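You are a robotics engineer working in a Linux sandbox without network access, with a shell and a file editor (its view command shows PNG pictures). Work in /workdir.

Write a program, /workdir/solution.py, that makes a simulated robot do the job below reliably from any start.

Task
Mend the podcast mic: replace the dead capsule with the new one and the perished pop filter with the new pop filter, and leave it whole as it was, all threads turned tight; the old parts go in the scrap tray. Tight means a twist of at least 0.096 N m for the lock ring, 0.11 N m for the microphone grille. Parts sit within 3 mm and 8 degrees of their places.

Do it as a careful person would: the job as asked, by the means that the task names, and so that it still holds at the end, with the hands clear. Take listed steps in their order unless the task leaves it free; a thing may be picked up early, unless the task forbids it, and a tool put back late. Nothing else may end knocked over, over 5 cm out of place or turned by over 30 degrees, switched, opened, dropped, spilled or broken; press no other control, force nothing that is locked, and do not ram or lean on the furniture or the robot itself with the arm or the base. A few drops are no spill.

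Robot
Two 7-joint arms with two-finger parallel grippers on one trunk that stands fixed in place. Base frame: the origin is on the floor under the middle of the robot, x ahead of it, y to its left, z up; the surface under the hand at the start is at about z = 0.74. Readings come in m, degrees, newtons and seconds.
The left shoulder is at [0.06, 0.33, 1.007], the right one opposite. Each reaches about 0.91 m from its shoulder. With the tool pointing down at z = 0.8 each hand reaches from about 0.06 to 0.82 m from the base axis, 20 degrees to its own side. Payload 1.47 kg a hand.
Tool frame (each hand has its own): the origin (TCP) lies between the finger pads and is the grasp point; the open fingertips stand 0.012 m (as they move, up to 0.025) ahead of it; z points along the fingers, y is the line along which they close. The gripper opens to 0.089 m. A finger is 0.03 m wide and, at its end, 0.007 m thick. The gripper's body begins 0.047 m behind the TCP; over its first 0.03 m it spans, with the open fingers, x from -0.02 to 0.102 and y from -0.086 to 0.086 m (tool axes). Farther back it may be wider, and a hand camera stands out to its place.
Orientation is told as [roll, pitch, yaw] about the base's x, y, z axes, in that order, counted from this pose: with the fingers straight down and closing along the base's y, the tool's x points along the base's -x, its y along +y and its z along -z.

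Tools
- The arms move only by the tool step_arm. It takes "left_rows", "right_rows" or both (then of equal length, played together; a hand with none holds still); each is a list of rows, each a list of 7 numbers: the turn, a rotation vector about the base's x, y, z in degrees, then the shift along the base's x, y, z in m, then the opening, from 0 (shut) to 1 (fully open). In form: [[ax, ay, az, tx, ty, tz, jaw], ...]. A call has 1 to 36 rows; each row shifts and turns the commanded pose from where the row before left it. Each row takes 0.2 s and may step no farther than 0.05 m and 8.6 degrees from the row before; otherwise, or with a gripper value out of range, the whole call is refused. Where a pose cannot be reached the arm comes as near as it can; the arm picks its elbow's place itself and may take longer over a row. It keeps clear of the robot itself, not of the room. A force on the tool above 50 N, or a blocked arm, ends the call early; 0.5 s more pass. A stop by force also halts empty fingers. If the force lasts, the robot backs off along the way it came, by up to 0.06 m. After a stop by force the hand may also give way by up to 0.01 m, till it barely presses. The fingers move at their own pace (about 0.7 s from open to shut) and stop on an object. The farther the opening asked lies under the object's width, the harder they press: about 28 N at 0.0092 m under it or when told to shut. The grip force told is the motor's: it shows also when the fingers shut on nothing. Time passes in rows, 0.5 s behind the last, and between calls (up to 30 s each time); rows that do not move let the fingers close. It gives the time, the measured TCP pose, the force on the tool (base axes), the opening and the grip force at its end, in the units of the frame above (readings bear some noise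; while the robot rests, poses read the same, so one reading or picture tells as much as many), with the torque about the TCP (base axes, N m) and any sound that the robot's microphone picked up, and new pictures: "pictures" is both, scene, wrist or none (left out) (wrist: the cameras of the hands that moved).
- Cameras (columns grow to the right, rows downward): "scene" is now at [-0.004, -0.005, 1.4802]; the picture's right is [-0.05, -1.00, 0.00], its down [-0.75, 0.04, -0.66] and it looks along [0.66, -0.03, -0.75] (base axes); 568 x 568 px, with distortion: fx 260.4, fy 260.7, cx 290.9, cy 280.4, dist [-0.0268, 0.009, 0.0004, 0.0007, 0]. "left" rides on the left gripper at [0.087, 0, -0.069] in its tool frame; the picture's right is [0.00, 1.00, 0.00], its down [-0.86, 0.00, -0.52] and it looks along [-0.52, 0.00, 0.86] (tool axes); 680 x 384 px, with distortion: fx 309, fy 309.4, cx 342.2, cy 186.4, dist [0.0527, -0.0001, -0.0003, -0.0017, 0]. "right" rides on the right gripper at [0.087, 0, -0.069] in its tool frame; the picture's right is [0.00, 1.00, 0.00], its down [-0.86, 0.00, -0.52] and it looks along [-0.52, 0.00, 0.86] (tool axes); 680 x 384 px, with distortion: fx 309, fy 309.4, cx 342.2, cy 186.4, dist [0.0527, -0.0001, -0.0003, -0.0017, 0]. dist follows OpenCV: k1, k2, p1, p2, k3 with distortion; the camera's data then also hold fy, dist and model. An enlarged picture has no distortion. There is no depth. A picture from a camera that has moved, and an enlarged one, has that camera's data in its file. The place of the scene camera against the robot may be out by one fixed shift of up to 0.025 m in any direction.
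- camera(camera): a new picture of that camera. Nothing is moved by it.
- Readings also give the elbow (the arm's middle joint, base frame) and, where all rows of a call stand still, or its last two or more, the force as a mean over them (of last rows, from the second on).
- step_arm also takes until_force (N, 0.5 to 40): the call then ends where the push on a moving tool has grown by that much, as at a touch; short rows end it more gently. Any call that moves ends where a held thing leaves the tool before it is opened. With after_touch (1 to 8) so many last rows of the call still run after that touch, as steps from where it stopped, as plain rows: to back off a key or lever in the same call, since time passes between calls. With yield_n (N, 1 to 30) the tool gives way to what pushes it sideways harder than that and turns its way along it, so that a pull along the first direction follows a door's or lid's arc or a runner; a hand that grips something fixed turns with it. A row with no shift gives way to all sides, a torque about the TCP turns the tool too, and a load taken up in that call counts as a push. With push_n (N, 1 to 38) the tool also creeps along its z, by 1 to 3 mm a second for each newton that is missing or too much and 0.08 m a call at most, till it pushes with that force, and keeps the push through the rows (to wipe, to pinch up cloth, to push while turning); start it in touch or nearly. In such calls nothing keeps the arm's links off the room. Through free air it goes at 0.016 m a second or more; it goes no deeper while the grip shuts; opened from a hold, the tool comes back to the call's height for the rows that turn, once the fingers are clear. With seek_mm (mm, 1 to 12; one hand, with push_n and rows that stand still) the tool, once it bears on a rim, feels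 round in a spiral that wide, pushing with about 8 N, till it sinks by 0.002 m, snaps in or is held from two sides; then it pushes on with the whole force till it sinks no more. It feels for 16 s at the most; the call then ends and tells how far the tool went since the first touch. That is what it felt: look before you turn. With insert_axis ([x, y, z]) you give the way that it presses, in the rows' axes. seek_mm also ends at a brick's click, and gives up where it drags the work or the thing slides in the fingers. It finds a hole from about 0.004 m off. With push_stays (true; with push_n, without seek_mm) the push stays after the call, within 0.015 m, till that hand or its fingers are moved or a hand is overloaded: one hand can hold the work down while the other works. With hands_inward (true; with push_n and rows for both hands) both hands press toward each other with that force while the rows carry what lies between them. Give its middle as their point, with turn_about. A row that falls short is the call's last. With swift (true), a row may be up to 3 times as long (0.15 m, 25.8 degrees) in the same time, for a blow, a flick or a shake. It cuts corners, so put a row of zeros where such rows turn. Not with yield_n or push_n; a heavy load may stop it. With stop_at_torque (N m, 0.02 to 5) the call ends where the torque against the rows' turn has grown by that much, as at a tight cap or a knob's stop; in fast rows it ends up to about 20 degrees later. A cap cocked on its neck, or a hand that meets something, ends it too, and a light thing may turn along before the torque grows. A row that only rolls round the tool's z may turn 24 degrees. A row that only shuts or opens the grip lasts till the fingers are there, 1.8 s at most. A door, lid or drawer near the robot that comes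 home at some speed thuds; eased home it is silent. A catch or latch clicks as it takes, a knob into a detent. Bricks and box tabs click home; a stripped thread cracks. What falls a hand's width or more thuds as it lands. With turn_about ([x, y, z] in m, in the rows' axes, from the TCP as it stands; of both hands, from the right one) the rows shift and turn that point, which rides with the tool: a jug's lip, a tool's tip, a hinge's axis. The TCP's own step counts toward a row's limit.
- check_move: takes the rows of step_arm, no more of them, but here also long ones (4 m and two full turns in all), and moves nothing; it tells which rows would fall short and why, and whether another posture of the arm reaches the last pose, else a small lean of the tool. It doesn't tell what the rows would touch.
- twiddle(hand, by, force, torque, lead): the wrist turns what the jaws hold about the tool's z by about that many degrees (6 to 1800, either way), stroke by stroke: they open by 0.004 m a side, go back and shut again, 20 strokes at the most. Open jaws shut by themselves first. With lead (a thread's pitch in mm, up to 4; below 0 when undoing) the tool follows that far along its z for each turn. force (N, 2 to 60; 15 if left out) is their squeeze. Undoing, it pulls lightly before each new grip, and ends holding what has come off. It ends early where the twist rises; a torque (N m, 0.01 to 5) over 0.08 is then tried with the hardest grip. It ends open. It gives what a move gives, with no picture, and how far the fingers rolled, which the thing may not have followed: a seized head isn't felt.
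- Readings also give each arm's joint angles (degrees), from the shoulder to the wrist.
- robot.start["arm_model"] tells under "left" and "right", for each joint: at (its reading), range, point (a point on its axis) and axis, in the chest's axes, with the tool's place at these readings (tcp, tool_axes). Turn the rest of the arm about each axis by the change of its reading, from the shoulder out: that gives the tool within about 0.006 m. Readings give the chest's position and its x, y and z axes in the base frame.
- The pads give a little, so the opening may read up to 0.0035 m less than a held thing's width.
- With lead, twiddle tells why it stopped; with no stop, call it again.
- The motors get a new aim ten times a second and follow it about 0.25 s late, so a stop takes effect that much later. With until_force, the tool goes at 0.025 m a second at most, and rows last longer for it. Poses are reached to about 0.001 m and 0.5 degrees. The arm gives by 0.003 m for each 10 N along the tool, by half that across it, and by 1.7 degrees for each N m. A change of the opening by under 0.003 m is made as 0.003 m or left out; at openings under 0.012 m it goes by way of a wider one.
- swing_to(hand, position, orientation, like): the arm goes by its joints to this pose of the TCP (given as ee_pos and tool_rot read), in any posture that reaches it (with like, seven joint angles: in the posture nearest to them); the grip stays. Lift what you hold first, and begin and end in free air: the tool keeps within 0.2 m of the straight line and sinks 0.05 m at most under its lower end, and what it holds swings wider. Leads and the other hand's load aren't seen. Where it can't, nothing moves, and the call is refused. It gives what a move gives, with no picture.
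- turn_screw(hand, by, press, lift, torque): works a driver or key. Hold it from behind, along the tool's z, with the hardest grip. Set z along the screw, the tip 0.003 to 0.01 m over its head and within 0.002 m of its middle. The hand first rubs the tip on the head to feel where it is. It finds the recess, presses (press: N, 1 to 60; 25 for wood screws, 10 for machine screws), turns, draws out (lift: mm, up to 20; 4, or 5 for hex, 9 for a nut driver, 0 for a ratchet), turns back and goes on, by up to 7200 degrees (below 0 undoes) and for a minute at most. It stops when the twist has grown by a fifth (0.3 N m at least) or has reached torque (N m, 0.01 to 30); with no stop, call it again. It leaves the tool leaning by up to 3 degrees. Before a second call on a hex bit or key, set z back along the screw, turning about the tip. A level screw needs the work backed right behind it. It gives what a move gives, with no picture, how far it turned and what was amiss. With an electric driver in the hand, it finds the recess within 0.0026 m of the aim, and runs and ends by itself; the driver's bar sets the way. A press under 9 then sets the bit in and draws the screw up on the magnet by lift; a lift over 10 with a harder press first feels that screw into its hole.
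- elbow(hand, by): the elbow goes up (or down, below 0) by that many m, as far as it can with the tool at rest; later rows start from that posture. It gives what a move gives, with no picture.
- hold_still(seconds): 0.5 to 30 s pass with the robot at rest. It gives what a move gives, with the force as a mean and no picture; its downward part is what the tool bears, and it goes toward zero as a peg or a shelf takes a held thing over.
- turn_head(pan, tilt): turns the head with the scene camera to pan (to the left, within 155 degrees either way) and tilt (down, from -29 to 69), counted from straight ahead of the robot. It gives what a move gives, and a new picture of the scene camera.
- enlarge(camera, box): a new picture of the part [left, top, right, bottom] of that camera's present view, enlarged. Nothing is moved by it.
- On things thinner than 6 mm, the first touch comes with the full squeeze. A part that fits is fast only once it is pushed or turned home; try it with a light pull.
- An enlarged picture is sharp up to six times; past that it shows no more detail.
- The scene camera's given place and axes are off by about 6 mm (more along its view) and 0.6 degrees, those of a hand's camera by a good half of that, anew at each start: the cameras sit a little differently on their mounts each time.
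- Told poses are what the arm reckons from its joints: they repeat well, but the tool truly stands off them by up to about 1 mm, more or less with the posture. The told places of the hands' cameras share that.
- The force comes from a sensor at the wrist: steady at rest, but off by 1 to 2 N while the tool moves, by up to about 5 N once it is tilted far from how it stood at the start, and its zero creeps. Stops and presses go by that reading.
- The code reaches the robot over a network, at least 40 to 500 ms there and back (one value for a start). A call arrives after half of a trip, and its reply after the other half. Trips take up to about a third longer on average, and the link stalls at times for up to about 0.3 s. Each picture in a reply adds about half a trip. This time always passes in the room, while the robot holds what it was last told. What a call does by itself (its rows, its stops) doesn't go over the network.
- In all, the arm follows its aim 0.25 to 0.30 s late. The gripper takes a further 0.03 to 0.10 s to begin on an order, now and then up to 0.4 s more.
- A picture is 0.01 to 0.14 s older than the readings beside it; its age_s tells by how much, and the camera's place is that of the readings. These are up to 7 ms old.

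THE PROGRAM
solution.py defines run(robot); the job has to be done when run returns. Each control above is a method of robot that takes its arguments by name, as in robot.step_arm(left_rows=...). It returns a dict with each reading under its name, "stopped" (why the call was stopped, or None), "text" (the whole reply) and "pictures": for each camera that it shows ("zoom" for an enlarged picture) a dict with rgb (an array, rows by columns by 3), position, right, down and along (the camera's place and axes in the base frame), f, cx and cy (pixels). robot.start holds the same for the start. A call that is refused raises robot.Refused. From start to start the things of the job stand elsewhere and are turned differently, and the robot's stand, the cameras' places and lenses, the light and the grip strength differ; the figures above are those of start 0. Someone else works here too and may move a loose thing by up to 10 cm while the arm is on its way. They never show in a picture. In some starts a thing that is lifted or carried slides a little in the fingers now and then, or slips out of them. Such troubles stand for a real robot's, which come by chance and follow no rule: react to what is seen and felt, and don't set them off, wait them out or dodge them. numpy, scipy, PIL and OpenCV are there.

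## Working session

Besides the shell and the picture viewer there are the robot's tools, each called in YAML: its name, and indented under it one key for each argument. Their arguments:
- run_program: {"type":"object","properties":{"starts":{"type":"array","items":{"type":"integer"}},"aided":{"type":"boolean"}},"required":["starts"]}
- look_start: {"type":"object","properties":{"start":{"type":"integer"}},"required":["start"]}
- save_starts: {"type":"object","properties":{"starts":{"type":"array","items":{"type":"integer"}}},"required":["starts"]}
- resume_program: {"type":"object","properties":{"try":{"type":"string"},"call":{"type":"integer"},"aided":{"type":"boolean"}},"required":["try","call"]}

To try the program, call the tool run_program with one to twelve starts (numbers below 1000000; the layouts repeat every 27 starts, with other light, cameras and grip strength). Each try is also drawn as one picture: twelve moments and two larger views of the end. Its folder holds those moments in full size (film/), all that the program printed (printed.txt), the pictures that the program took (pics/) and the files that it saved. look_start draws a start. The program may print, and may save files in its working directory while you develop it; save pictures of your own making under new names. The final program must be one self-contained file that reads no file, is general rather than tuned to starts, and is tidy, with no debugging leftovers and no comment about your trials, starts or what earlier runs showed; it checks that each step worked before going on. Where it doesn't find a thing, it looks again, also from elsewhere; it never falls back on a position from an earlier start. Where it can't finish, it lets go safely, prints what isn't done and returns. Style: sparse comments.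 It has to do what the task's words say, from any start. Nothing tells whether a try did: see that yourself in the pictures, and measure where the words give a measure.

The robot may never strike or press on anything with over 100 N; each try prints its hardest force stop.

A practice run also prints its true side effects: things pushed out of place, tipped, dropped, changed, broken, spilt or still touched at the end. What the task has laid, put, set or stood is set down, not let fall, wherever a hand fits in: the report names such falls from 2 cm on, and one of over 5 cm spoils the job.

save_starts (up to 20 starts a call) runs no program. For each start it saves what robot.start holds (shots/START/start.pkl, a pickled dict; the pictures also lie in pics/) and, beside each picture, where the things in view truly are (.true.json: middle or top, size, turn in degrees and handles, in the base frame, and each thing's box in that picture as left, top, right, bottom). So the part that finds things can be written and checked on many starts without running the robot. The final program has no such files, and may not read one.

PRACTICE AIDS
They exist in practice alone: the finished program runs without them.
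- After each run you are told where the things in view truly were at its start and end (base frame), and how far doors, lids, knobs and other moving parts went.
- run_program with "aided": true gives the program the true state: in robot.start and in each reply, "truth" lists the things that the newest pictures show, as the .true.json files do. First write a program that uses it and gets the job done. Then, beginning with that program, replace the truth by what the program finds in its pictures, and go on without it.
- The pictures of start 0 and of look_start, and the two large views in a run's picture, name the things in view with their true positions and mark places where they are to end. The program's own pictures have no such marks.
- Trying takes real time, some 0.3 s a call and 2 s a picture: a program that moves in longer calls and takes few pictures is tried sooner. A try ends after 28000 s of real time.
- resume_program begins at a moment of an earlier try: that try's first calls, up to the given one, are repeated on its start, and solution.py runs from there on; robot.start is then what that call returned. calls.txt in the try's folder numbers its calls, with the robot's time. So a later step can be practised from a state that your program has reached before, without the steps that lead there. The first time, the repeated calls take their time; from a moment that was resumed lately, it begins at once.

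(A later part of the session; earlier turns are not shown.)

```bash
cd /workdir/dev; sed -n 1,420p p4_job.py
```

```text
TIPPING_LEANS = {"upright": (0.0, 10.0, 20.0), "lying": (AHEAD,), "flipped": (BACK,)}


class Job:
    def __init__(self, robot):
        self.left, self.right = self.hands = [Hand(robot, side) for side in SHOULDER]
        self.parts = parts()
        (self.foam, self.grille, self.old_filter, self.cap, self.lock, self.damper,
         self.old_capsule, self.new_capsule, self.new_filter) = self.parts
        self.stack = list(self.parts[6::-1])
        self.mic = self.tray = self.worker = None
        self.free = np.zeros(GRID.shape[:2], bool)
        self.heading_for, self.failures = None, []

    # What stands where

    def on_mic(self, part):
        return Body(part.shape, at(self.mic, part.seat))

    def mic_bodies(self, but=None):
        frame = [Body(shape, at(self.mic, z)) for shape, z in ((STAND, TABLE), (NECK, TABLE), (HEAD, 0.826))]
        return frame + [self.on_mic(part) for part in self.stack if part is not but]

    def bodies(self, but=None):
        return self.mic_bodies(but) + [part.body for part in self.parts if part.body and part is not but]

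    def in_view(self, hand, but=None):
        return self.bodies(but) + ([hand.carried] if hand.load not in (None, but) else [])

    def note_table(self, hand, view):
        """Bring the map of the bare mat and the tray's place up to date."""
        hiding = self.in_view(hand)
        colours = view.sample(grid_at(TABLE), hiding) - hand.mat
        self.free = np.where(np.isnan(colours[..., 0]) | is_shade(colours), self.free, is_mat(colours))
        self.tray = tray_in(view, hand.mat, hiding) or self.tray

    def room(self):
        """How far the mat is bare round each place, leaving out what only looks like it elsewhere."""
        room = ndimage.distance_transform_edt(self.free) * GRID_STEP
        patches, _ = ndimage.label(room > 0.01)
        return room * (patches > 0) * np.isin(patches, patches[np.linalg.norm(GRID - self.mic, axis=-1) < 0.11])

    def from_edge(self, xy):
        """How far inside the outline of the mat."""
        sides = ConvexHull(np.vstack([GRID[self.room() > 0], self.mic + 0.06 * LEVEL[:, :2], self.mic])).equations
        return -(xy @ sides[:, :2].T + sides[:, 2]).max(-1)

    def look_round(self, hand, ahead):
        hand.opening, views = FULL_OPENING, []
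        if hand.aim[2] < 0.99:
            hand.go(hand.within_reach(at(hand.aim, 1.0)))
        if abs(hand.yaw) > 80:
            hand.go(yaw=0)
        for y in (0.14, 0.38):
            hand.go([ahead, hand.sign * y, 1.03], yaw=0, lean=0, settle=1)
            views.append(hand.look())
        hand.mat, hand.resting = mat_colour(views), True
        return [(view, hand.mat) for view in views]

    def survey(self):
        """Find the mic by its windshield and stand, then the tray, the bare mat and the new parts."""
        for ahead in (0.40, 0.48, 0.32):
            seen = self.look_round(self.left, ahead) + self.look_round(self.right, ahead)
            stands = [view.locate(Body(STAND, at(xy, TABLE)), LEVEL, 0.06, count=4)
                      for view, mat in seen for score, xy in spots(view, mat, self.foam, 0.875)[:2] if score > 0.25]
            stand, quality = max(stands, key=lambda fit: fit[1], default=(None, 0))
            if quality > 0.25:
                break
        else:
            raise Trouble("the mic is not in view")
        self.mic = stand.foot[:2]
        hiding = self.mic_bodies() + [self.on_mic(self.foam).shifted(0.015 * heading(a)) for a in range(0, 360, 90)]
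        trays = [tray_in(view, mat, hiding) for view, mat in seen]
        self.tray = min(filter(None, trays), key=lambda tray: tray[0], default=None)
        self.free = np.any([is_mat(view.sample(grid_at(TABLE), hiding) - mat) for view, mat in seen], 0)
        for part in (self.new_capsule, self.new_filter):
            self.spot(self.right, part)

    def calibrate(self, hand):
        """Seen from three sides, the mic gives its own place and how the camera sits on the hand."""
        views, hand.correction = [], np.zeros(5)
        for turn in (0, 90, 180):
            self.travel(hand, hand.within_reach(at(self.mic, 0.955)), hand.yaw_at(self.mic, turn))
            views.append(hand.zoom(at(self.mic, 0.80), 0.1))
        feet = [view.locate(self.on_mic(self.foam), np.eye(3), 0.02, count=2)[0].foot for view in views]
        ways = np.vstack([np.hstack([LEVEL.T, -view.tool]) for view in views])
        rough = np.linalg.lstsq(ways, np.concatenate(feet - UP * self.foam.seat), rcond=None)[0]
        bodies = [Body(STAND, at(rough, TABLE)), Body(FOAM, at(rough, self.foam.seat))]
        hand.correction, (stand, foam) = calibrate(views, bodies, np.r_[rough[2:], 0, 0])
        self.mic = stand.foot[:2]
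        for view in views:
            view.correct(hand.correction)
            found, quality = view.fit(stand, LEVEL, others=self.mic_bodies()[1:])
            if quality < 0.55 or max(norm(self.mic - body.foot[:2]) for body in (found, foam)) > 0.002:
                raise Trouble("the mic is not where it was seen")

    def get_ready(self):
        self.survey()
        spare = {hand: hand.spare_reach(at(self.mic, 0.95)) for hand in self.hands}
        self.worker = self.right if spare[self.right] > min(0.04, spare[self.left]) else self.left
        for hand in sorted(self.hands, key=lambda hand: hand is self.worker):
            self.calibrate(hand)

    # Getting about

    def safe_height(self, hand):
        return max(body.foot[2] + body.shape.height for body in self.mic_bodies()) + 0.012 + hand.hang

    def travel(self, hand, goal, yaw, lean=0.0):
        """Go up, over the mic and down to the goal, the other hand being out of the way."""
        for other in self.hands:
            if other is not hand:
                self.rest(other)
        self.heading_for = goal[:2], yaw
        self.fly(hand, goal, yaw, lean)

    def fly(self, hand, goal, yaw, lean=0.0):
        hand.resting = False
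        if norm((goal - hand.aim)[:2]) > 0.02 or abs(yaw - hand.yaw) > 10 or lean != hand.lean:
            z = self.safe_height(hand) + 0.025 * (max(abs(lean), abs(hand.lean)) >= AHEAD)
            if hand.aim[2] < z - 0.003:
                hand.go(hand.within_reach(at(hand.aim, z), hand.yaw, hand.lean))
            if abs(hand.lean) >= AHEAD:
                hand.go(hand.within_reach(hand.aim), lean=0.0)
            if abs(yaw - hand.yaw) > 80 and not hand.lean and norm(goal - hand.aim) > 0.003:
                hand.go(yaw=yaw + np.clip(hand.azimuth(hand.aim) - hand.azimuth(goal), -60, 60))
            hand.raise_elbow()
            if abs(lean) >= AHEAD:
                hand.go(hand.within_reach(hand.within_reach(at(goal, z)), yaw, lean), yaw=yaw, lean=0.0)
            if goal[2] < z - 0.003:
                hand.go(hand.within_reach(at(goal, z), yaw, lean), yaw=yaw, lean=lean)
        if goal[2] < hand.low - 0.003:
            hand.go(hand.within_reach(at(goal, min(hand.low, hand.aim[2])), yaw, lean), yaw=yaw, lean=lean)
            hand.go(goal, settle=1, until_force=6)
        else:
            hand.go(goal, yaw=yaw, lean=lean, settle=1)

    def rest(self, hand):
        if not hand.resting:
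            self.fly(hand, np.array([0.40, hand.sign * 0.38, 1.03]), hand.sign * 15)
            hand.resting = True

    def go_over_mic(self):
        """Bring the working hand over the mic, and see exactly where that stands now."""
        hand = self.worker
        for _ in range(4):
            self.travel(hand, at(self.mic, max(0.925, self.safe_height(hand))), hand.yaw_at(self.mic))
            stand, *others = self.in_view(hand)
            found, quality = hand.zoom(stand.middle, 0.085).locate(stand, LEVEL, 0.006, others, count=1)
            if quality < 0.6:
                found, quality = hand.look().locate(stand, LEVEL, 0.11, count=6)
                self.mic = found.foot[:2] if quality > 0.2 else self.mic
                continue
            shift = found.foot[:2] - self.mic
            self.mic = self.mic + shift * (1 if norm(shift) > 0.0006 else 0.4)
            if norm(shift) < 0.004:
                return
        raise Trouble("the mic is not in view")

    def best_way(self, hand, part, ways):
        """Of these ways, the easiest that keeps the hand clear of all else; or None."""
        others, rated = self.bodies(part), []
        for way in ways:
            turn = abs(way.yaw - hand.azimuth(way.tcp))
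            wrist_straight = way.lean == BACK and abs(turn - 180) < 45
            if wrist_straight or hand.spare_reach(way.tcp + 0.05 * UP, way.yaw, way.lean) < -0.003:
                continue
            points = way.tcp + gripper_points(way.opening) @ tool_axes(way.yaw, way.lean).T
            room = min(body.distance(points) for body in others)
            if self.tray:
                from_rim = np.maximum(abs(self.inside_tray(points[:, :2])) - 0.006, points[:, 2] - TRAY_RIM)
                room = min(room, from_rim.min())
            if room > 0.002:
                off_mat = np.sum(~self.free[cells(points[points[:, 2] < BOARD + 0.015])])
                failures = sum(norm(xy - way.tcp[:2]) < 0.025 and abs(wrapped(2 * (yaw - way.yaw))) < 80
                               for xy, yaw in self.failures)
                effort = 2e-5 * abs(turn - 25) + 3e-4 * abs(way.lean) + 0.3 * abs(way.aside)
                rated.append((min(room, 0.01) - 0.004 * min(off_mat, 3) - 0.02 * failures - effort, way))
        return max(rated, key=lambda way: way[0])[1] if rated else None

    def way_in(self, hand, part, body, leans, anyhow=False):
        """How the hand best gets at a part that rests there."""
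        yaws = [hand.yaw_at(body.middle, turn) for turn in range(-10, 310, 20)]
        if body.posture == "lying":
            turns = range(0, 360, 90) if anyhow else [0]
            yaws = [hand.nearest_yaw(bearing(-body.axis) + turn, body.middle) for turn in turns]
        ways = []
        for yaw, lean, aside in product(yaws, leans, (0, -0.007, 0.007) if anyhow else [0]):
            opening = max(part.wide * (not part.surplus(body, yaw)), part.width + part.surplus(body, yaw) + 0.018)
            ways.append(Way(part.grip(body, yaw, lean) + aside * heading(yaw), yaw, lean, opening, aside))
        return self.best_way(hand, part, ways)

    def way_down(self, hand, cost, level):
        """The cheapest cell at which the hand can put its part down, and the way to do that."""
        part, lean = hand.load, hand.setting_lean
        for _ in range(60):
            cell = np.unravel_index(cost.argmin(), cost.shape)
            if np.isinf(cost[cell]):
                break
            ways = []
            for yaw in (hand.yaw_at(GRID[cell], turn) for turn in range(-10, 310, 20)):
                axes = tool_axes(yaw, lean)
                held = Body(part.shape, axes @ hand.held.foot, axes @ hand.held.axis)
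                rests = at_rest(part.shape, GRID[cell], level, held.axis)
                if rests.posture == "upright" or self.way_in(hand, part, rests, TIPPING_LEANS[rests.posture]):
                    ways.append((at(GRID[cell] - held.middle[:2], level - held.bottom), yaw, lean))
            way = self.best_way(hand, part, ways)
            if way:
                return cell, way
            cost = np.where(np.linalg.norm(GRID - GRID[cell], axis=-1) < 0.02, np.inf, cost)
        raise Trouble(f"there is no room for the {part.name}")

    def parking_costs(self, part, hands):
        """How poorly each place on the mat suits a part that these hands are to reach."""
        room, distance = self.room(), np.linalg.norm(GRID - self.mic, axis=-1)
        fits = (room > part.shape.radius + 0.015) & (distance > 0.105)
        spare = {hand: hand.spare_reach(grid_at(0.85)) for hand in self.hands}
        may_be_tall = ~self.free & (GRID[..., 0] > self.mic[0] + 0.09)
        headroom = ndimage.distance_transform_edt(~may_be_tall, (GRID_STEP, 2 * GRID_STEP))
        cost = distance + 6 * np.maximum(0, 0.1 - headroom)
        cost += 2.5 * np.maximum(0, 0.15 - self.from_edge(GRID)) + 2 * np.maximum(0, 0.06 - np.maximum(*spare.values()))
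        cost += 6 * np.maximum(0, 0.14 - distance) + 3 * np.maximum(0, part.shape.radius + 0.045 - room)
        for other in self.parts:
            if other.body and other is not part:
                apart = np.linalg.norm(GRID - other.body.middle[:2], axis=-1) - other.shape.radius - part.shape.radius
                fits &= apart > 0.02
                cost += 5 * np.maximum(0, 0.05 - apart)
        for hand in hands:
            fits &= spare[hand] > 0.01
        return np.where(fits, cost, np.inf)

    def tray_costs(self):
        """How poorly each place suits as one in the tray, beside what is in it already."""
        _, middle, long_side = self.tray
        room = self.inside_tray(GRID)
        cost = np.abs(np.linalg.norm(GRID - middle, axis=-1) - 0.02) + 0.05 * (GRID - middle) @ long_side
        cost += 3 * np.maximum(0, 0.05 - room) + 5 * np.maximum(0, 0.005 - self.left.spare_reach(grid_at(0.84)))
        for other in (self.old_capsule, self.old_filter):
            if other.body:
                cost += 8 * np.maximum(0, 0.048 - np.linalg.norm(GRID - other.body.middle[:2], axis=-1))
        return np.where(room > 0.025, cost, np.inf)

    def inside_tray(self, xy):
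        """How far inside the tray's rim."""
        _, middle, long_side = self.tray
        sides = np.array([long_side, [-long_side[1], long_side[0]]])
        return (TRAY_SIZE / 2 - np.abs((xy - middle) @ sides.T)).min(-1)

    # Parts on the table

    def looks_like(self, hand, view, part, body):
        colours = view.colours_of(body, self.in_view(hand, part))
        if len(colours) < 6:
            return False
        meshed = np.percentile(colours[:, 3], 90) > 0.16
        return (meshed or part is not self.grille) and same_hue(np.median(colours, 0), hand.mat, part.colour)

    def sight(self, hand, part, reach=0.012, known=True, between_fingers=False):
        """Look closely where a part is thought to rest; tells whether it does, and notes exactly how."""
        def fits(body, quality):
            lenient = part is self.grille or body.posture != "upright" and (part.soft or between_fingers)
            return quality > (0.45 if lenient else 0.6)

        view = hand.zoom(part.body.middle, max(part.shape.radius, part.shape.height / 2) + reach + 0.008)
        others = self.in_view(hand, part)
        found = view.locate(part.body, LEVEL, reach, others, tilts=part.body.swivel)
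        body, quality = on_its_level(view, hand.mat, *found, others)
        if not between_fingers and (part.upset or not fits(body, quality)):
            body, quality = on_its_level(view, hand.mat, *view.recognise(part.body, reach, others), others)
            known = False
        known = known or view.evidence(body, others) > 3 and self.looks_like(hand, view, part, body)
        if not (known and fits(body, quality)):
            return False
        part.body, part.upset = body, part.upset or body.posture != "upright"
        return True

    def spot(self, hand, part):
        """Look for a part from where the hand is; tells whether it was found."""
        part.body = None
        view = hand.look()
        self.note_table(hand, view)
        found = spots(view, hand.mat, part, TABLE + part.shape.height / 2, self.in_view(hand))
        found = [spot for spot in found if self.from_edge(spot[1]) > -0.015]
        if part.near is not None:
            found.sort(key=lambda spot: norm(spot[1] - part.near) - spot[0])
        for _, xy in found[:4]:
            part.body = Body(part.shape, at(xy, TABLE))
            if self.sight(hand, part, 0.015, known=False):
                return True
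        part.body = None
        return False

    def find(self, hand, part):
        """Search for a part that is not where it was last seen: from here, then from all over the table."""
        if part.body:
            part.near = part.body.middle[:2]
            if self.spot(hand, part):
                return
        lookouts = [self.mic + offset for offset in ((-0.08, -0.25), (-0.12, 0), (-0.08, 0.25), (0.03, -0.12))]
        for lookout in [part.near] * (part.near is not None) + lookouts:
            hand = self.left if lookout[1] > 0.1 else self.right if lookout[1] < -0.1 else hand
            self.travel(hand, hand.within_reach(at(lookout, 1.0)), hand.yaw_at(lookout))
            if self.spot(hand, part):
                return
        raise Trouble(f"the {part.name} is not in view")

    def close_on(self, hand, part):
        hand.jaws(part.squeeze)
        if hand.gap > part.width + 0.0015:
            hand.jaws(part.squeeze)
        widest = part.width if part.body is None or part.body.posture == "upright" else 2 * part.shape.radius
        if not part.width - 0.0045 < hand.gap < widest + 0.004:
            raise Trouble(f"the fingers did not get hold of the {part.name}")

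    def pick(self, hand, part, leans):
        """Take a part from the table; tells whether the hand could get at it with one of these leans."""
        way = self.way_in(hand, part, part.body, leans)
        if way is None:
            return False
        tcp, yaw, lean = way
        hand.opening, expected = part.wide, part.body
        self.travel(hand, tcp + 0.05 * UP, yaw, lean)
        if not self.sight(hand, part):
            self.find(hand, part)
        if norm(part.body.middle - expected.middle) > 0.012 or part.body.axis @ expected.axis < 0.985:
            return True
        tcp = part.grip(part.body, yaw, lean)
        if norm(tcp + 0.05 * UP - hand.aim) > 0.0025:
            self.travel(hand, tcp + 0.05 * UP, yaw, lean)
        blocked = hand.lower(tcp[2], 5, tcp) and hand.position[2] > tcp[2] + 0.003
        if blocked or not self.sight(hand, part, 0.004, between_fingers=True):
            raise Trouble(f"the fingers are not round the {part.name}")
        tcp = part.grip(part.body, yaw, lean)
        if norm((tcp - hand.position)[:2]) > 0.0012:
            hand.go(tcp)
        self.close_on(hand, part)
        across = hand.axes[:, 1]
        stood, part.body = part.body, None
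        hand.take(part, stood.shifted(across * ((hand.position - stood.middle) @ across)))
        hand.go(hand.aim + 0.02 * UP, step=0.007)
        return True

    def inspect(self, hand):
        """See that the hand still has its part, and how far that has slid down; tells whether it hangs true."""
        if hand.carried.tilt > 3:
            return False
        part, reach = hand.load, 0.007 + hand.load.shape.height / 6
        expected = hand.carried.shifted(-reach / 2 * UP)
        view = hand.zoom(expected.middle, part.shape.height / 2 + 0.03)
        body, quality = view.locate(expected, [UP], reach, tilts=[hand.axes[:, 1]])
        if part.soft and not (quality > 0.4 and self.looks_like(hand, view, part, body)):
            hand.lose()
        if quality < 0.4:
            return False
        slid = body.middle[2] - hand.carried.middle[2]
        if abs(slid) > 0.0012:
            hand.take(part, hand.carried.shifted(slid * UP))
        return body.tilt < (8 if part.soft else 5)

    def set_down(self, hand, costs, level):
        """Put the part in the hand on the place of least cost, after a look at it."""
        part, cell, rated = hand.load, None, None
        for _ in range(6):
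            cost = costs()
            if cell and cost[cell] < rated + 0.04:
                break
            cell, (tcp, yaw, lean) = self.way_down(hand, cost, level)
            rated, looking = cost[cell], lean * (abs(lean) < AHEAD)
            self.travel(hand, hand.within_reach(at(tcp, self.safe_height(hand)), yaw, looking), yaw, looking)
            self.note_table(hand, hand.look())
        else:
            raise Trouble(f"no place stays free for the {part.name}")
        self.inspect(hand)
        if lean != hand.lean:
            self.fly(hand, at(tcp, hand.low), yaw, lean)
        else:
            hand.go(at(tcp, hand.low))
        z = level + hand.hang
        hand.lower(z - (0.004 if part.soft else 0.008), 3)
        if hand.position[2] > z + 0.012:
            raise Trouble(f"something is in the way of the {part.name}")
        part.body, hand.load = at_rest(part.shape, hand.carried.middle, level, hand.carried.axis), None
        part.upset = bool(lean) or part.body.posture != "upright"
        hand.jaws(part.wide - 0.004)
        hand.go(hand.aim + 0.05 * UP, settle=1)
        if lean:
            self.fly(hand, at(part.body.middle, hand.low), yaw)
        if not self.sight(hand, part, 0.012 if part.upset else 0.006):
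            self.find(hand, part)

    def park(self, hand, takers):
        part = hand.load
        self.set_down(hand, lambda: self.parking_costs(part, [hand, *takers]), TABLE)

    def fetch(self, hand, part):
        """Get a part into this hand; one that is tipped or hard to get at is first stood in a better place."""
        for _ in range(9):
            if hand.load is part:
                return
            if part.body is None:
                self.find(hand, part)
            posture = part.body.posture
            takers = sorted(self.hands, key=lambda taker: -taker.spare_reach(part.body.middle))
            plans = [(taker, leans) for leans in (TIPPING_LEANS[posture], (0.0,)) for taker in takers]
            for taker, leans in [(hand, (0.0,))] * (posture == "upright") + plans:
                if self.pick(taker, part, leans):
                    break
            else:
                break
            if taker.load and (taker is not hand or taker.lean or posture != "upright"):
                self.park(taker, [hand])
        part.body = None
        raise Trouble(f"the {part.name} is out of reach")

    def scrap(self, part):
        if self.tray is None:
            self.rest(self.left)
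            self.note_table(self.left, self.left.look())
        if self.tray is None:
```

```bash
cd /workdir/dev; sed -n 416,640p p4_job.py
```

```text
    def scrap(self, part):
        if self.tray is None:
            self.rest(self.left)
            self.note_table(self.left, self.left.look())
        if self.tray is None:
            raise Trouble("the scrap tray is not in view")
        if part.body and self.inside_tray(part.body.middle[:2]) > 0.012:
            return
        self.fetch(self.left, part)
        self.set_down(self.left, self.tray_costs, TRAY_FLOOR)
        if self.inside_tray(part.body.middle[:2]) < 0.012:
            raise Trouble(f"the {part.name} is not in the tray")

    # Work on the mic

    def seen_on_mic(self, part):
        """How far above its seat the part sits on the mic, or None if it is not there."""
        hand, body = self.worker, self.on_mic(part)
        view = hand.zoom(body.middle, max(0.035, 0.7 * part.shape.height))
        others, across = self.in_view(hand, part), hand.axes[:, 1]
        found, quality = view.locate(body.shifted(0.003 * UP), [UP], 0.008, others, also=[across])
        if quality < 0.5 or norm(found.foot[:2] - self.mic) > 0.003 or not self.looks_like(hand, view, part, found):
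            return None
        return found.foot[2] - part.seat

    def stroke_ends(self):
        return sorted(self.worker.yaw_at(self.mic, turn) for turn in (0, 305))

    def regrip(self, part, yaw):
        hand = self.worker
        hand.jaws(part.width + 0.011)
        hand.go(at(self.mic, hand.aim[2]), yaw=yaw)
        self.close_on(hand, part)

    def twist(self, part, degrees, **options):
        hand = self.worker
        return hand.move(at(self.mic, hand.aim[2] + part.pitch * degrees / 360), yaw=hand.yaw + degrees, **options)

    def unscrew(self, part):
        hand, (first, last) = self.worker, self.stroke_ends()
        for stroke in range(7):
            self.regrip(part, first)
            self.twist(part, last - first)
            if stroke >= 3 and not hand.move(hand.aim + 0.006 * UP, step=0.003, until_force=5):
                return
        raise Trouble(f"the {part.name} does not come off its thread")

    def screw(self, part):
        """Run the thread down in strokes, then tighten by feel."""
        hand, (last, first), turned = self.worker, self.stroke_ends(), 0.0
        self.regrip(part, first)
        idle, seated = hand.read("moment")[2], False
        while not seated:
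            if turned > 1900:
                raise Trouble(f"the {part.name} does not take its thread")
            if hand.yaw - last < 10:
                self.regrip(part, first)
            before, fast = hand.yaw, turned < 950
            degrees = min(hand.yaw - last, 960 - turned if fast else 240)
            seated = self.twist(part, -degrees, roll=23.5 if fast else 8, stop_at_torque=0.25 if fast else 0.13)
            turned += before - hand.yaw
        if hand.yaw - last < 35:
            self.regrip(part, hand.yaw + 60)
        for _ in range(12):
            hand.move(yaw=hand.yaw - 3, settle=1)
            if hand.read("moment")[2] - idle > 0.24:
                return turned
        raise Trouble(f"the {part.name} is not tight")

    def loosen_filter(self):
        """It takes a hard squeeze to pull its rim free, but only a light grip leaves the cap inside it behind."""
        hand = self.worker
        idle, seated = hand.read("ft_force")[2], hand.position[2]
        hand.jaws(0.02, settle=3)
        for _ in range(4):
            hand.move(hand.aim + 0.002 * UP, step=0.001, settle=1)
            if hand.position[2] > seated + 0.0015 and idle - hand.read("ft_force")[2] < 3:
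                break
        hand.restart()

    def pull_off(self, part):
        hand = self.worker
        hand.opening = part.wide
        self.go_over_mic()
        if hand.lower(part.seat + part.hold, 6, self.mic):
            raise Trouble(f"something is in the way of the {part.name}")
        if part is self.old_filter:
            self.loosen_filter()
        if part.pitch:
            self.unscrew(part)
        else:
            self.close_on(hand, part)
        gripped = hand.position
        self.stack.remove(part)
        hand.take(part, Body(part.shape, gripped - part.hold * UP))
        guard = {} if part.soft else {"until_force": 8}
        if hand.move(at(self.mic, self.safe_height(hand) - 0.01), step=0.005, **guard):
            hand.move(gripped, step=0.003)
            self.stack.append(part)
            hand.load = None
            raise Trouble(f"the {part.name} is stuck")
        hand.go(at(self.mic, self.safe_height(hand) + 0.005), settle=1)
        self.inspect(hand)

    def take_off(self, part):
        hand, scrap = self.worker, part in (self.old_filter, self.old_capsule)
        if part not in self.stack and part.body is None and not hand.load:
            self.go_over_mic()
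            if self.seen_on_mic(part) is None:
                self.find(hand, part)
            else:
                self.stack.append(part)
        if part in self.stack:
            self.pull_off(part)
        if hand.load and scrap and hand is self.left:
            self.scrap(part)
        elif hand.load:
            self.park(hand, self.hands if scrap else [])

    def insert(self, part):
        """Lower the part in the hand onto its seat, or onto the start of its thread."""
        hand = self.worker
        goal = at(self.mic, part.seat + 2.9 * part.pitch) + hand.position - hand.carried.foot
        hand.go(at(goal, hand.aim[2]))
        for _ in range(4):
            hand.lower(goal[2] - 0.002, 3 if part is self.new_filter else 6, step=0.002)
            caught = hand.position[2]
            if caught - goal[2] < (0.008 if part is self.foam else 0.0015):
                return
            if part.soft:
                continue
            hand.play([hand.row()] * 2, push_n=5, seek_mm=2.5)
            hand.restart()
            if hand.position[2] > caught - 0.0015:
                hand.move(at(goal, caught + 0.0015))
        raise Trouble(f"the {part.name} does not go onto the mic")

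    def press_home(self, part):
        hand = self.worker
        hand.jaws(0.0)
        hand.lower(part.seat + part.shape.height + fingertip(0) - 0.001, 6, self.mic)
        hand.go(at(self.mic, self.safe_height(hand) + 0.01))
        hand.jaws(part.wide, settle=1)

    def put_on(self, part):
        hand = self.worker
        if part in self.stack:
            self.take_off(part)
        self.fetch(hand, part)
        self.go_over_mic()
        if not self.inspect(hand):
            raise Trouble(f"the {part.name} has shifted in the fingers")
        self.insert(part)
        self.stack.append(part)
        hand.load = None
        if part.pitch:
            self.screw(part)
        hand.jaws(part.wide)
        hand.go(at(self.mic, self.safe_height(hand) + 0.01), settle=1)
        high = self.seen_on_mic(part)
        if part is self.foam and high is not None and high > 0.0012:
            self.press_home(part)
            high = self.seen_on_mic(part)
        if high is None or abs(high) > 0.003:
            raise Trouble(f"the {part.name} does not sit right")

    # The whole job

    def recover(self):
        """Get both hands empty and clear after a step that went wrong."""
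        for hand in self.hands:
            if hand.resting or self.worker is None:
                continue
            hand.restart()
            try:
                if hand.load:
                    self.inspect(hand)
                    hand.go(hand.within_reach(at(hand.aim, self.safe_height(hand)), hand.yaw, hand.lean), step=0.01)
                    self.park(hand, self.hands)
            except Trouble as trouble:
                print(f"Trouble: {trouble}")
            if not hand.load:
                hand.jaws(min(FULL_OPENING, hand.gap + 0.012))
                hand.move(hand.within_reach(at(hand.aim, self.safe_height(hand)), hand.yaw, hand.lean), step=0.015)

    def attempt(self, step, *arguments):
        for tries_left in range(5, -1, -1):
            try:
                return step(*arguments)
            except Trouble as trouble:
                print(f"Trouble: {trouble}")
                self.recover()
                if not tries_left:
                    raise

    def steps(self):
        off = self.parts[:7]
        on = self.new_capsule, self.damper, self.lock, self.cap, self.new_filter, self.grille, self.foam
        return ([("find the mic", self.get_ready)]
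                + [(f"take off the {part.name}", self.take_off, part) for part in off]
                + [(f"scrap the {part.name}", self.scrap, part) for part in (self.old_capsule, self.old_filter)]
                + [(f"fit the {part.name}", self.put_on, part) for part in on])


def run(robot):
    job = Job(robot)
    steps = job.steps()
    try:
        while steps:
            job.attempt(*steps[0][1:])
            steps.pop(0)
        print("The mic is mended.")
    except Trouble:
        print("Not done: " + "; ".join(step[0] for step in steps))
    for hand in job.hands:
        job.rest(hand)
```

```bash
cd /workdir/dev; cat p2_vision.py
```

```text
class Shape:
    """A round body, given by its cross-section: (radius, height) in mm, anticlockwise."""

    CELL = 0.00025

    def __init__(self, *corners, blur=0.0002, lying=90):
        self.corners = np.array(corners, float) / 1000
        self.radius, self.height = self.corners.max(0)
        self.blur, self.lying = blur, lying
        sides = np.roll(self.corners, -1, 0) - self.corners
        self.normals = sides[:, ::-1] * [1, -1] / np.linalg.norm(sides, axis=1, keepdims=True)
        section = np.zeros((int(self.height / self.CELL) + 4, int(self.radius / self.CELL) + 4), np.uint8)
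        cv2.fillPoly(section, [np.round(self.corners / self.CELL).astype(np.int32) + [0, 1]], 1)
        self.section = cv2.erode(section, np.ones((3, 3), np.uint8)) > 0

    def holds(self, points):
        """Which points, given in the body's own axes, lie inside it."""
        rows, columns = self.section.shape
        r = np.round(np.hypot(points[..., 0], points[..., 1]) / self.CELL).astype(int)
        z = np.round(points[..., 2] / self.CELL).astype(int) + 1
        return self.section[np.clip(z, 0, rows - 1), np.minimum(r, columns - 1)]

    def edges(self, eye, spacing):
        """Points and tangents of the rims and outlines that face the eye."""
        points, tangents = [], []
        distance, facing = np.hypot(*eye[:2]), np.arctan2(eye[1], eye[0])
        for i, (r, z) in enumerate(self.corners):
            before, after = self.normals[i - 1], self.normals[i]
            r2, z2 = self.corners[(i + 1) % len(self.corners)]
            if r > 0:
                angles = np.arange(0, 2 * np.pi, spacing / r)
                seen = [n[0] * (distance * np.cos(angles - facing) - r) + n[1] * (eye[2] - z) > 0
                        for n in (before, after)]
                crease = before @ after < (0.8 if max(abs(before[0]), abs(after[0])) > 0.97 else 0.5)
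                angles = angles[seen[0] | seen[1] if crease else seen[0] ^ seen[1]]
                points += [(r * np.cos(a), r * np.sin(a), z) for a in angles]
                tangents += [(-np.sin(a), np.cos(a), 0) for a in angles]
            grazing = (r - after[1] * (eye[2] - z) / after[0]) / distance if after[0] > 0.05 else 2
            if abs(grazing) < 1 and r + r2 > 0:
                count = int(np.hypot(r2 - r, z2 - z) / spacing + 0.5)
                for a in facing + np.arccos(grazing) * np.array([1, -1]):
                    first, last = at(r * heading(np.degrees(a)), z), at(r2 * heading(np.degrees(a)), z2)
                    points += [first + (k + 0.5) / count * (last - first) for k in range(count)]
                    tangents += [(last - first) / norm(last - first)] * count
        return np.array(points), np.array(tangents)


@dataclass
class Body:
    """A shape at a place: the middle of its underside and the direction of its axis."""
    shape: Shape
    foot: np.ndarray
    axis: np.ndarray = None

    def __post_init__(self):
        self.axis = UP if self.axis is None else self.axis / norm(self.axis)
        across = np.cross(self.axis, [0.6, 0.8, 0.0] if abs(self.axis[2]) > 0.3 else UP)
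        across /= norm(across)
        self.axes = np.column_stack([across, np.cross(self.axis, across), self.axis])

    @property
    def middle(self):
        return self.foot + self.axis * self.shape.height / 2

    @property
    def tilt(self):
        return float(np.degrees(np.arccos(np.clip(self.axis[2], -1, 1))))

    @property
    def bottom(self):
        return self.skin()[:, 2].min()

    @property
    def posture(self):
        return "upright" if self.tilt < 45 else "lying" if self.tilt < 135 else "flipped"

    @property
    def swivel(self):
        """The axes about which it can be turned as it rests, and look different."""
        return [UP] if self.posture == "lying" else []

    def holds(self, points):
        return self.shape.holds((points - self.foot) @ self.axes)

    def distance(self, points):
        """From the nearest of the points to the cylinder round it."""
        x, y, z = ((points - self.middle) @ self.axes).T
        beyond = np.maximum([np.hypot(x, y) - self.shape.radius, np.abs(z) - self.shape.height / 2], 0)
        return float(np.hypot(*beyond).min())

    def skin(self, grown=0.0, shares=(0.0,)):
        """Points all round it: on its rims, or at these shares of the way from each rim to the next."""
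        corners, angles = self.shape.corners, np.linspace(0, 2 * np.pi, 16, endpoint=False)
        sides = np.roll(corners, -1, 0) - corners
        wide = (np.linalg.norm(sides, axis=1) > 0.0025) | (shares == (0.0,))
        r, z = np.concatenate([(corners + s * sides + grown * self.shape.normals)[wide] for s in shares]).T
        local = np.stack([np.outer(r, np.cos(angles)), np.outer(r, np.sin(angles)), np.outer(z, np.ones(16))], -1)
        return self.foot + local.reshape(-1, 3) @ self.axes.T

    def shifted(self, shift):
        return Body(self.shape, self.foot + shift, self.axis)


def at_rest(shape, xy, level, axis=UP):
    """A body with its middle over xy, in the posture of rest that is nearest to this axis."""
    tilt = np.radians(min((0, shape.lying, 180), key=lambda tilt: abs(np.cos(np.radians(tilt)) - axis[2])))
    body = Body(shape, np.zeros(3), np.sin(tilt) * heading(bearing(axis)) + np.cos(tilt) * UP)
    return body.shifted(at(xy[:2] - body.middle[:2], level - body.bottom))


class View:
    """A hand camera's picture, freed of distortion, with the camera's corrected place."""

    def __init__(self, picture, tcp, tool, gap, mount, correction):
        self.tcp, self.tool, self.gap, self.mount = tcp, tool, gap, mount
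        self.focal = np.array([picture["f"], picture.get("fy", picture["f"])])
        self.centre = np.array([picture["cx"], picture["cy"]])
        self.rgb = np.ascontiguousarray(picture["rgb"])
        if picture.get("dist") is not None:
            lens = np.array([[self.focal[0], 0, self.centre[0]], [0, self.focal[1], self.centre[1]], [0, 0, 1]])
            maps = cv2.initUndistortRectifyMap(lens, np.array(picture["dist"], float), None, lens,
                                               self.rgb.shape[1::-1], cv2.CV_32FC1)
            self.rgb = cv2.remap(self.rgb, *maps, cv2.INTER_LINEAR, borderMode=cv2.BORDER_REPLICATE)
        self.log = np.log(self.rgb.astype(np.float32) + BLACK)
        red, green, blue = np.moveaxis(cv2.GaussianBlur(self.log, (0, 0), 1.0), -1, 0)
        fine, coarse = (cv2.GaussianBlur(self.log.mean(2), (0, 0), sigma) for sigma in (0.7, 3))
        grain = cv2.GaussianBlur(np.abs(fine - coarse), (0, 0), 6)
        self.colours = np.dstack([red - green, blue - green, (red + green + blue) / 3, grain])
        self.slopes = {}
        self.correct(correction)

    def correct(self, correction):
        place, axes = self.mount
        self.eye = self.tcp + self.tool @ (place + correction[:3])
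        self.axes = self.tool @ Rotation.from_rotvec([*correction[3:5], 0]).as_matrix() @ axes

    def project(self, points):
        local = (points - self.eye) @ self.axes
        return local[..., :2] / np.maximum(local[..., 2:], 1e-3) * self.focal + self.centre

    def scale(self, point):
        """Pixels per metre at a point."""
        return self.focal[0] / max((point - self.eye) @ self.axes[:, 2], 1e-3)

    def inside(self, pixels, margin=3):
        return np.all((pixels >= margin) & (pixels < np.array(self.rgb.shape[1::-1]) - margin), -1)

    def sample(self, points, hiding=()):
        """Colour and grain at the points; not a number where the fingers or these bodies are in front."""
        hidden = np.zeros(self.rgb.shape[:2], np.uint8)
        fingers = [self.tcp + finger_points(self.gap, side) @ self.tool.T for side in (-1, 1)]
        for skin in fingers + [body.skin(0.003) for body in hiding]:
            skin = skin[(skin - self.eye) @ self.axes[:, 2] > 0.02]
            if len(skin) > 2:
                cv2.fillConvexPoly(hidden, cv2.convexHull(self.project(skin).astype(np.int32)), 1)
        pixels = np.round(self.project(points))
        inside = self.inside(pixels)
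        column, row = np.moveaxis(pixels * inside[..., None], -1, 0).astype(int)
        seen = inside & (cv2.dilate(hidden, np.ones((7, 7), np.uint8))[row, column] == 0)
        return np.where(seen[..., None], self.colours[row, column], np.nan)

    def colours_of(self, body, others=()):
        points = body.skin(0.0002, (0.25, 0.5, 0.75))
        colours = self.sample(points[self.clear(points, [body, *others])])
        return colours[~np.isnan(colours[:, 0])]

    def in_fingers(self, points):
        x, y, z = np.moveaxis((points - self.tcp) @ self.tool, -1, 0)
        behind_tip = fingertip(self.gap) + 0.001 - z
        outside = np.abs(y) - self.gap / 2
        return ((behind_tip > 0) & (np.abs(x) < 0.0165 + 0.03 * (behind_tip > 0.055))
                & (outside > -0.0006) & (outside < 0.009 + 0.45 * behind_tip))

    def clear(self, points, bodies):
        """Which points are hidden neither by the bodies nor by the fingers."""
        rays = self.eye - points
        lengths = np.linalg.norm(rays, axis=1, keepdims=True)
        steps = np.r_[np.arange(0.0005, 0.02, 0.0007), np.arange(0.02, lengths.max() - 0.05, 0.0025)]
        way = points[:, None] + (rays / lengths)[:, None] * steps[:, None]
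        hidden = self.in_fingers(way)
        for body in bodies:
            if body.distance(way[::8, ::4].reshape(-1, 3)) < 0.015:
                hidden |= body.holds(way)
        return ~hidden.any(1) & self.inside(self.project(points))

    def edges(self, body, others=()):
        """The body's visible edge points, and their normals in the picture."""
        points, tangents = body.shape.edges((self.eye - body.foot) @ body.axes, body.shape.radius / 14)
        points, tangents = body.foot + points @ body.axes.T, tangents @ body.axes.T
        seen = self.clear(points, [body, *others])
        along = self.project(points[seen] + tangents[seen] * 1e-4) - self.project(points[seen])
        return points[seen], along[:, ::-1] * [1, -1] / (np.linalg.norm(along, axis=1, keepdims=True) + 1e-12)

    def slope(self, sigma, meshed):
        """The picture's colour gradients at one sharpness; for meshed things also those of its grain."""
        if (sigma, meshed) not in self.slopes:
            brightness = self.log.mean(2, keepdims=True)
            layers = [0.7 * brightness, 1.5 * (self.log - brightness)]
            if meshed:
                layers.append(3 * np.abs(brightness - cv2.GaussianBlur(brightness, (0, 0), sigma)[..., None]))
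            smooth = cv2.GaussianBlur(np.concatenate(layers, 2), (0, 0), sigma)
            down, right = np.gradient(smooth * 2.5 * sigma, axis=(0, 1))
            products = [right * right, 2 * right * down, down * down]
            self.slopes[sigma, meshed] = np.dstack([p.sum(2) for p in products])
        return self.slopes[sigma, meshed]

    def contrast(self, body, pixels, normals, blur=0.0):
        """How strong an edge with these normals is at these pixels (edge points by places)."""
        sigma = max(1.0, round(2 * max(blur, body.shape.blur) * self.scale(body.middle)) / 2)
        slope = self.slope(sigma, body.shape.blur > 0.0005)
        found = cv2.remap(slope, *np.moveaxis(pixels.astype(np.float32), -1, 0), cv2.INTER_LINEAR)
        nx, ny = normals.T[..., None]
        return np.sqrt(np.maximum(found[..., 0] * nx * nx + found[..., 1] * nx * ny + found[..., 2] * ny * ny, 0))

    def match(self, body, others, reach):
        """For each edge point, the nearest clear edge of the picture across it."""
        points, normals = self.edges(body, others)
        if len(points) < 12:
            return points[:0], normals[:0], np.zeros(0), np.zeros(0)
        scale = self.scale(body.middle)
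        count = int(max(reach * scale, 2.5) * 2) + 1
        offsets = np.arange(-count, count + 1) / 2
        pixels = self.project(points)
        strength = self.contrast(body, pixels[:, None] + normals[:, None] * offsets[:, None], normals)
        left, middle, right = strength[:, :-2], strength[:, 1:-1], strength[:, 2:]
        nearness = np.exp(-2 * (offsets[1:-1] / offsets[-1]) ** 2)
        peaks = np.sqrt(middle) * nearness * ((middle > left) & (middle >= right))
        best = np.arange(len(points)), peaks.argmax(1)
        bend = np.minimum(left[best] - 2 * middle[best] + right[best], -1e-6)
        offset = offsets[1:-1][best[1]] + np.clip((left[best] - right[best]) / bend / 4, -0.25, 0.25)
        weight = np.clip((middle[best] - 0.02) / 0.1, 0, 1) * (peaks[best] > 0)
        return points, normals, (pixels * normals).sum(1) + offset, weight

    def misfit(self, points, normals, target):
        """Distances from the matched edges, in metres at the points."""
        depth = (points - self.eye) @ self.axes[:, 2]
        return ((self.project(points) * normals).sum(1) - target) * depth / self.focal[0]

    def search(self, body, ways, reach, others=(), count=1):
        """The places, shifted along the ways, where the body's edges fall best on the picture's."""
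        points, normals = self.edges(body, others)
        if len(points) < 12:
            return [body]
        half = int(min(reach / 0.0005, 10 if len(ways) > 2 else 25))
        steps = np.linspace(-reach, reach, 2 * half + 1)
        shifts = np.stack(np.meshgrid(*[steps] * len(ways)), -1).reshape(-1, len(ways)) @ np.array(ways)
        strength = self.contrast(body, self.project(points[:, None] + shifts), normals, 0.35 * reach / half)
        score = np.minimum(strength, 0.25).mean(0)
        found = []
        while len(found) < count and score.max() > 0:
            best = shifts[score.argmax()]
            found.append(body.shifted(best))
            score[np.linalg.norm(shifts - best, axis=1) < max(0.003, 3 * reach / half)] = 0
        return found or [body]

    def locate(self, body, ways, reach, others=(), also=(), tilts=(), count=3):
        """The best fit within reach along the ways; it may also shift along `also` and tilt."""
        fits = [self.fit(b, [*ways, *also], tilts, others) for b in [body] + self.search(body, ways, reach, others, count)]
        return max(fits, key=lambda fit: fit[1] - 2 * norm(fit[0].foot - body.foot))

    def evidence(self, body, others=(), blur=0.0):
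        """How much the picture's edges stand out along the body's own, less what chance would give."""
        points, normals = self.edges(body, others)
        if len(points) < 12:
            return -np.inf
        blur = max(blur, body.shape.blur)
        step = max(1.0, blur * self.scale(body.middle))
        offsets = step * (np.array([[-5], [0], [5]]) + [-1, 0, 1]).reshape(-1, 1)
        strength = self.contrast(body, self.project(points)[:, None] + normals[:, None] * offsets, normals, blur)
        before, on, after = strength.reshape(-1, 3, 3).max(2).T
        beside = np.sqrt(before * after)
        return (np.mean((on - beside) / (on + beside + 0.03)) - 0.1) * len(points) ** 0.5

    def recognise(self, body, reach, others=()):
        """In which posture of rest, and where within reach, a body of this shape explains the picture best."""
        axes = [UP, -UP] + [heading(angle) for angle in range(0, 360, 12)]
        found = [self.search(at_rest(body.shape, body.middle, body.bottom, axis), LEVEL, reach, others, 2)
                 for axis in axes]
        lying = sorted(sum(found[2:], []), key=lambda b: -self.evidence(b, others, 0.0008))
        trials = found[0] + found[1] * (body.shape is not DAMPER) + lying[:6]
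        fits = [self.fit(b, LEVEL, b.swivel, others) for b in trials]
        return max(fits, key=lambda fit: self.evidence(fit[0], others) + 0.2 * (fit[0].posture == "upright"))

    def fit(self, body, ways=(), tilts=(), others=()):
        """Refine a body's place along the ways and about the tilt axes; gives it and the share of edges found."""
        ways, tilts = np.reshape(ways, (-1, 3)), np.reshape(tilts, (-1, 3))
        for reach in (0.002, 0.0012, 0.0007):
            points, normals, target, weight = self.match(body, others, max(reach, 1.5 * body.shape.blur))
            if weight.sum() < 8:
                return body, 0.0

            def moved(p, what):
                turn = Rotation.from_rotvec(p[len(ways):] @ tilts / body.shape.radius / 1000)
                return body.middle + turn.apply(what - body.middle) + p[:len(ways)] @ ways / 1000

            def residuals(p):
                return np.r_[self.misfit(moved(p, points), normals, target) * weight * 1000, 0.03 * p]

            p = least_squares(residuals, np.zeros(len(ways) + len(tilts)), loss="cauchy", f_scale=reach * 300).x
            near = np.exp(-(self.misfit(moved(p, points), normals, target) / (0.0004 + body.shape.blur)) ** 2)
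            foot = moved(p, body.foot)
            body = Body(body.shape, foot, moved(p, body.foot + body.axis) - foot)
        return body, float(np.mean(near * np.minimum(2 * weight, 1)))


def calibrate(views, bodies, correction):
    """The camera's mounting error (shift, and tilt against the tool's z) and the bodies' places anew."""
    for reach in (0.003, 0.002, 0.001, 0.0007):
        matches = []
        for view in views:
            view.correct(correction)
            for i, body in enumerate(bodies):
                others = [b for b in bodies if b is not body] + [Body(NECK, at(body.foot, TABLE))]
                matches.append((view, i, *view.match(body, others, reach)))

        def residuals(p):
            shifts = p[5:].reshape(-1, 2)
            found = [p[:3] / 50, p[3:5] / 15, p[5:] / 1000]
            for view, i, points, normals, target, weight in matches:
                view.correct(p[:5] / 1000)
                found.append(view.misfit(points + at(shifts[i] / 1000, 0), normals, target) * weight * 1000)
            return np.concatenate(found)

        first = np.r_[correction * 1000, np.zeros(2 * len(bodies))]
        solution = least_squares(residuals, first, loss="cauchy", f_scale=reach * 300)
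        correction, shifts = solution.x[:5] / 1000, solution.x[5:].reshape(-1, 2) / 1000
        bodies = [Body(b.shape, b.foot + at(shift, 0)) for b, shift in zip(bodies, shifts)]
    return correction, bodies


def likeness(colours, wanted):
    """0 to 1: how like the wanted colour these are. Both count from the mat's colour."""
    hue = np.array(wanted[:2])
    along = colours[..., :2] @ hue / (hue @ hue)
    aside = np.linalg.norm(colours[..., :2] - along[..., None] * hue, axis=-1) / (0.05 + 0.2 * norm(hue))
    paler = np.maximum(1 - along, (along - 1) / 2) / 0.45
    return np.nan_to_num(np.exp(-(aside**2 + paler**2 + ((colours[..., 2] - wanted[2]) / 0.7) ** 2) ** 2 / 2))


def same_hue(colour, mat, wanted):
    """Whether a colour as sampled, be it in deep shade, is the wanted one."""
    shade = (1 - BLACK / np.exp(mat[2])) / max(0.35, 1 - BLACK / np.exp(colour[2]))
    hue, wanted = shade * colour[:2] - mat[:2], np.array(wanted[:2])
    along = hue @ wanted / (wanted @ wanted)
    near = min(norm(hue - wanted), norm(colour[:2] - mat[:2] - wanted)) < 0.22
    return near or 0.25 < along < 2.5 and along * norm(wanted) > 0.82 * norm(hue)


def is_mat(colours):
    return (np.abs(colours[..., 0]) < 0.08) & (np.abs(colours[..., 1]) < 0.14) & (np.abs(colours[..., 2] + 0.2) < 0.8)


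def is_shade(colours):
    return (np.abs(colours[..., 0]) < 0.2) & (np.abs(colours[..., 1]) < 0.2) & (colours[..., 2] < -0.7)


def mat_colour(views):
    """The commonest colour in the middle of the table."""
    colours = np.vstack([view.sample(grid_at(TABLE)[80:150:2, 60:-60:2]).reshape(-1, 4) for view in views])
    colours = colours[~np.isnan(colours[:, 0])]
    if len(colours) < 200:
        raise Trouble("the table is not in view")
    trials = colours[::len(colours) // 100]
    alike = np.all(np.abs(colours - trials[:, None]) < [0.04, 0.06, 0.4, 1], -1)
    return np.median(colours[alike[alike.sum(1).argmax()]], 0) * [1, 1, 1, 0]


def grid_at(z):
    return np.dstack([GRID, np.full(GRID.shape[:2], z)])


def cells(points):
    """The indices of the grid's cells under these points."""
    indices = np.round((points[:, :2] - GRID[0, 0]) / GRID_STEP).astype(int)
    return tuple(np.clip(indices, 0, np.array(GRID.shape[:2]) - 1).T)


def spots(view, mat, part, z, hiding=()):
    """Places on the level z that stand out in the part's colour and size, as (score, xy), best first."""
    like = likeness(view.sample(grid_at(z), hiding) - mat, part.colour).astype(np.float32)
    size = part.shape.radius / GRID_STEP
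    score = cv2.GaussianBlur(like, (0, 0), 0.6 * size) - 1.3 * cv2.GaussianBlur(like, (0, 0), 2.5 * size)
    peaks = (score == ndimage.maximum_filter(score, int(3 * size))) & (score > 0.1)
    return sorted(zip(score[peaks], GRID[peaks]), key=lambda spot: -spot[0])


def on_its_level(view, mat, body, quality, others):
    """A fit anew: on the mat or on the board, by the colour round the body and by which of them fits better."""
    radius = 0.005 + np.linalg.norm((body.skin() - body.middle)[:, :2], axis=1).max()
    ring = np.array([at(body.middle, body.bottom) + radius * heading(a) for a in range(0, 360, 15)])
    warmth = view.sample(ring, [body])[:, 0] - mat[0]
    wood = np.sum(warmth > 0.2) / max(1, np.isfinite(warmth).sum())
    ray, fits = body.middle - view.eye, []
    for level, share in ((TABLE, 1 - wood), (BOARD, wood)):
        if abs(level - body.bottom) < 0.003:
            fits.append((quality + 0.15 * share, body, quality))
        elif share > 0.1:
            fit = view.fit(body.shifted(ray * (level - body.bottom) / ray[2]), LEVEL, body.swivel, others)
            fits.append((fit[1] + 0.15 * share, *fit))
    return max(fits, key=lambda fit: fit[0])[1:]


def tray_in(view, mat, hiding=()):
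    """The scrap tray as (misfit, middle, direction of its long side), or None."""
    colours = view.sample(grid_at(TABLE + 0.018), hiding) - mat
    labels, count = ndimage.label(ndimage.binary_opening(likeness(colours, TRAY_COLOUR) > 0.2, iterations=2))
    found = []
    for label in range(1, count + 1):
        cells = GRID[labels == label].astype(np.float32)
        middle, sides, angle = cv2.minAreaRect(cells)
        misfit = norm(np.sort(sides)[::-1] - TRAY_SIZE) + 0.03 * (1 - len(cells) * GRID_STEP**2 / np.prod(TRAY_SIZE))
        if misfit < 0.04:
            found.append((misfit, np.array(middle), heading(angle + 90 * (sides[1] > sides[0]))[:2]))
    return min(found, key=lambda tray: tray[0], default=None)
```

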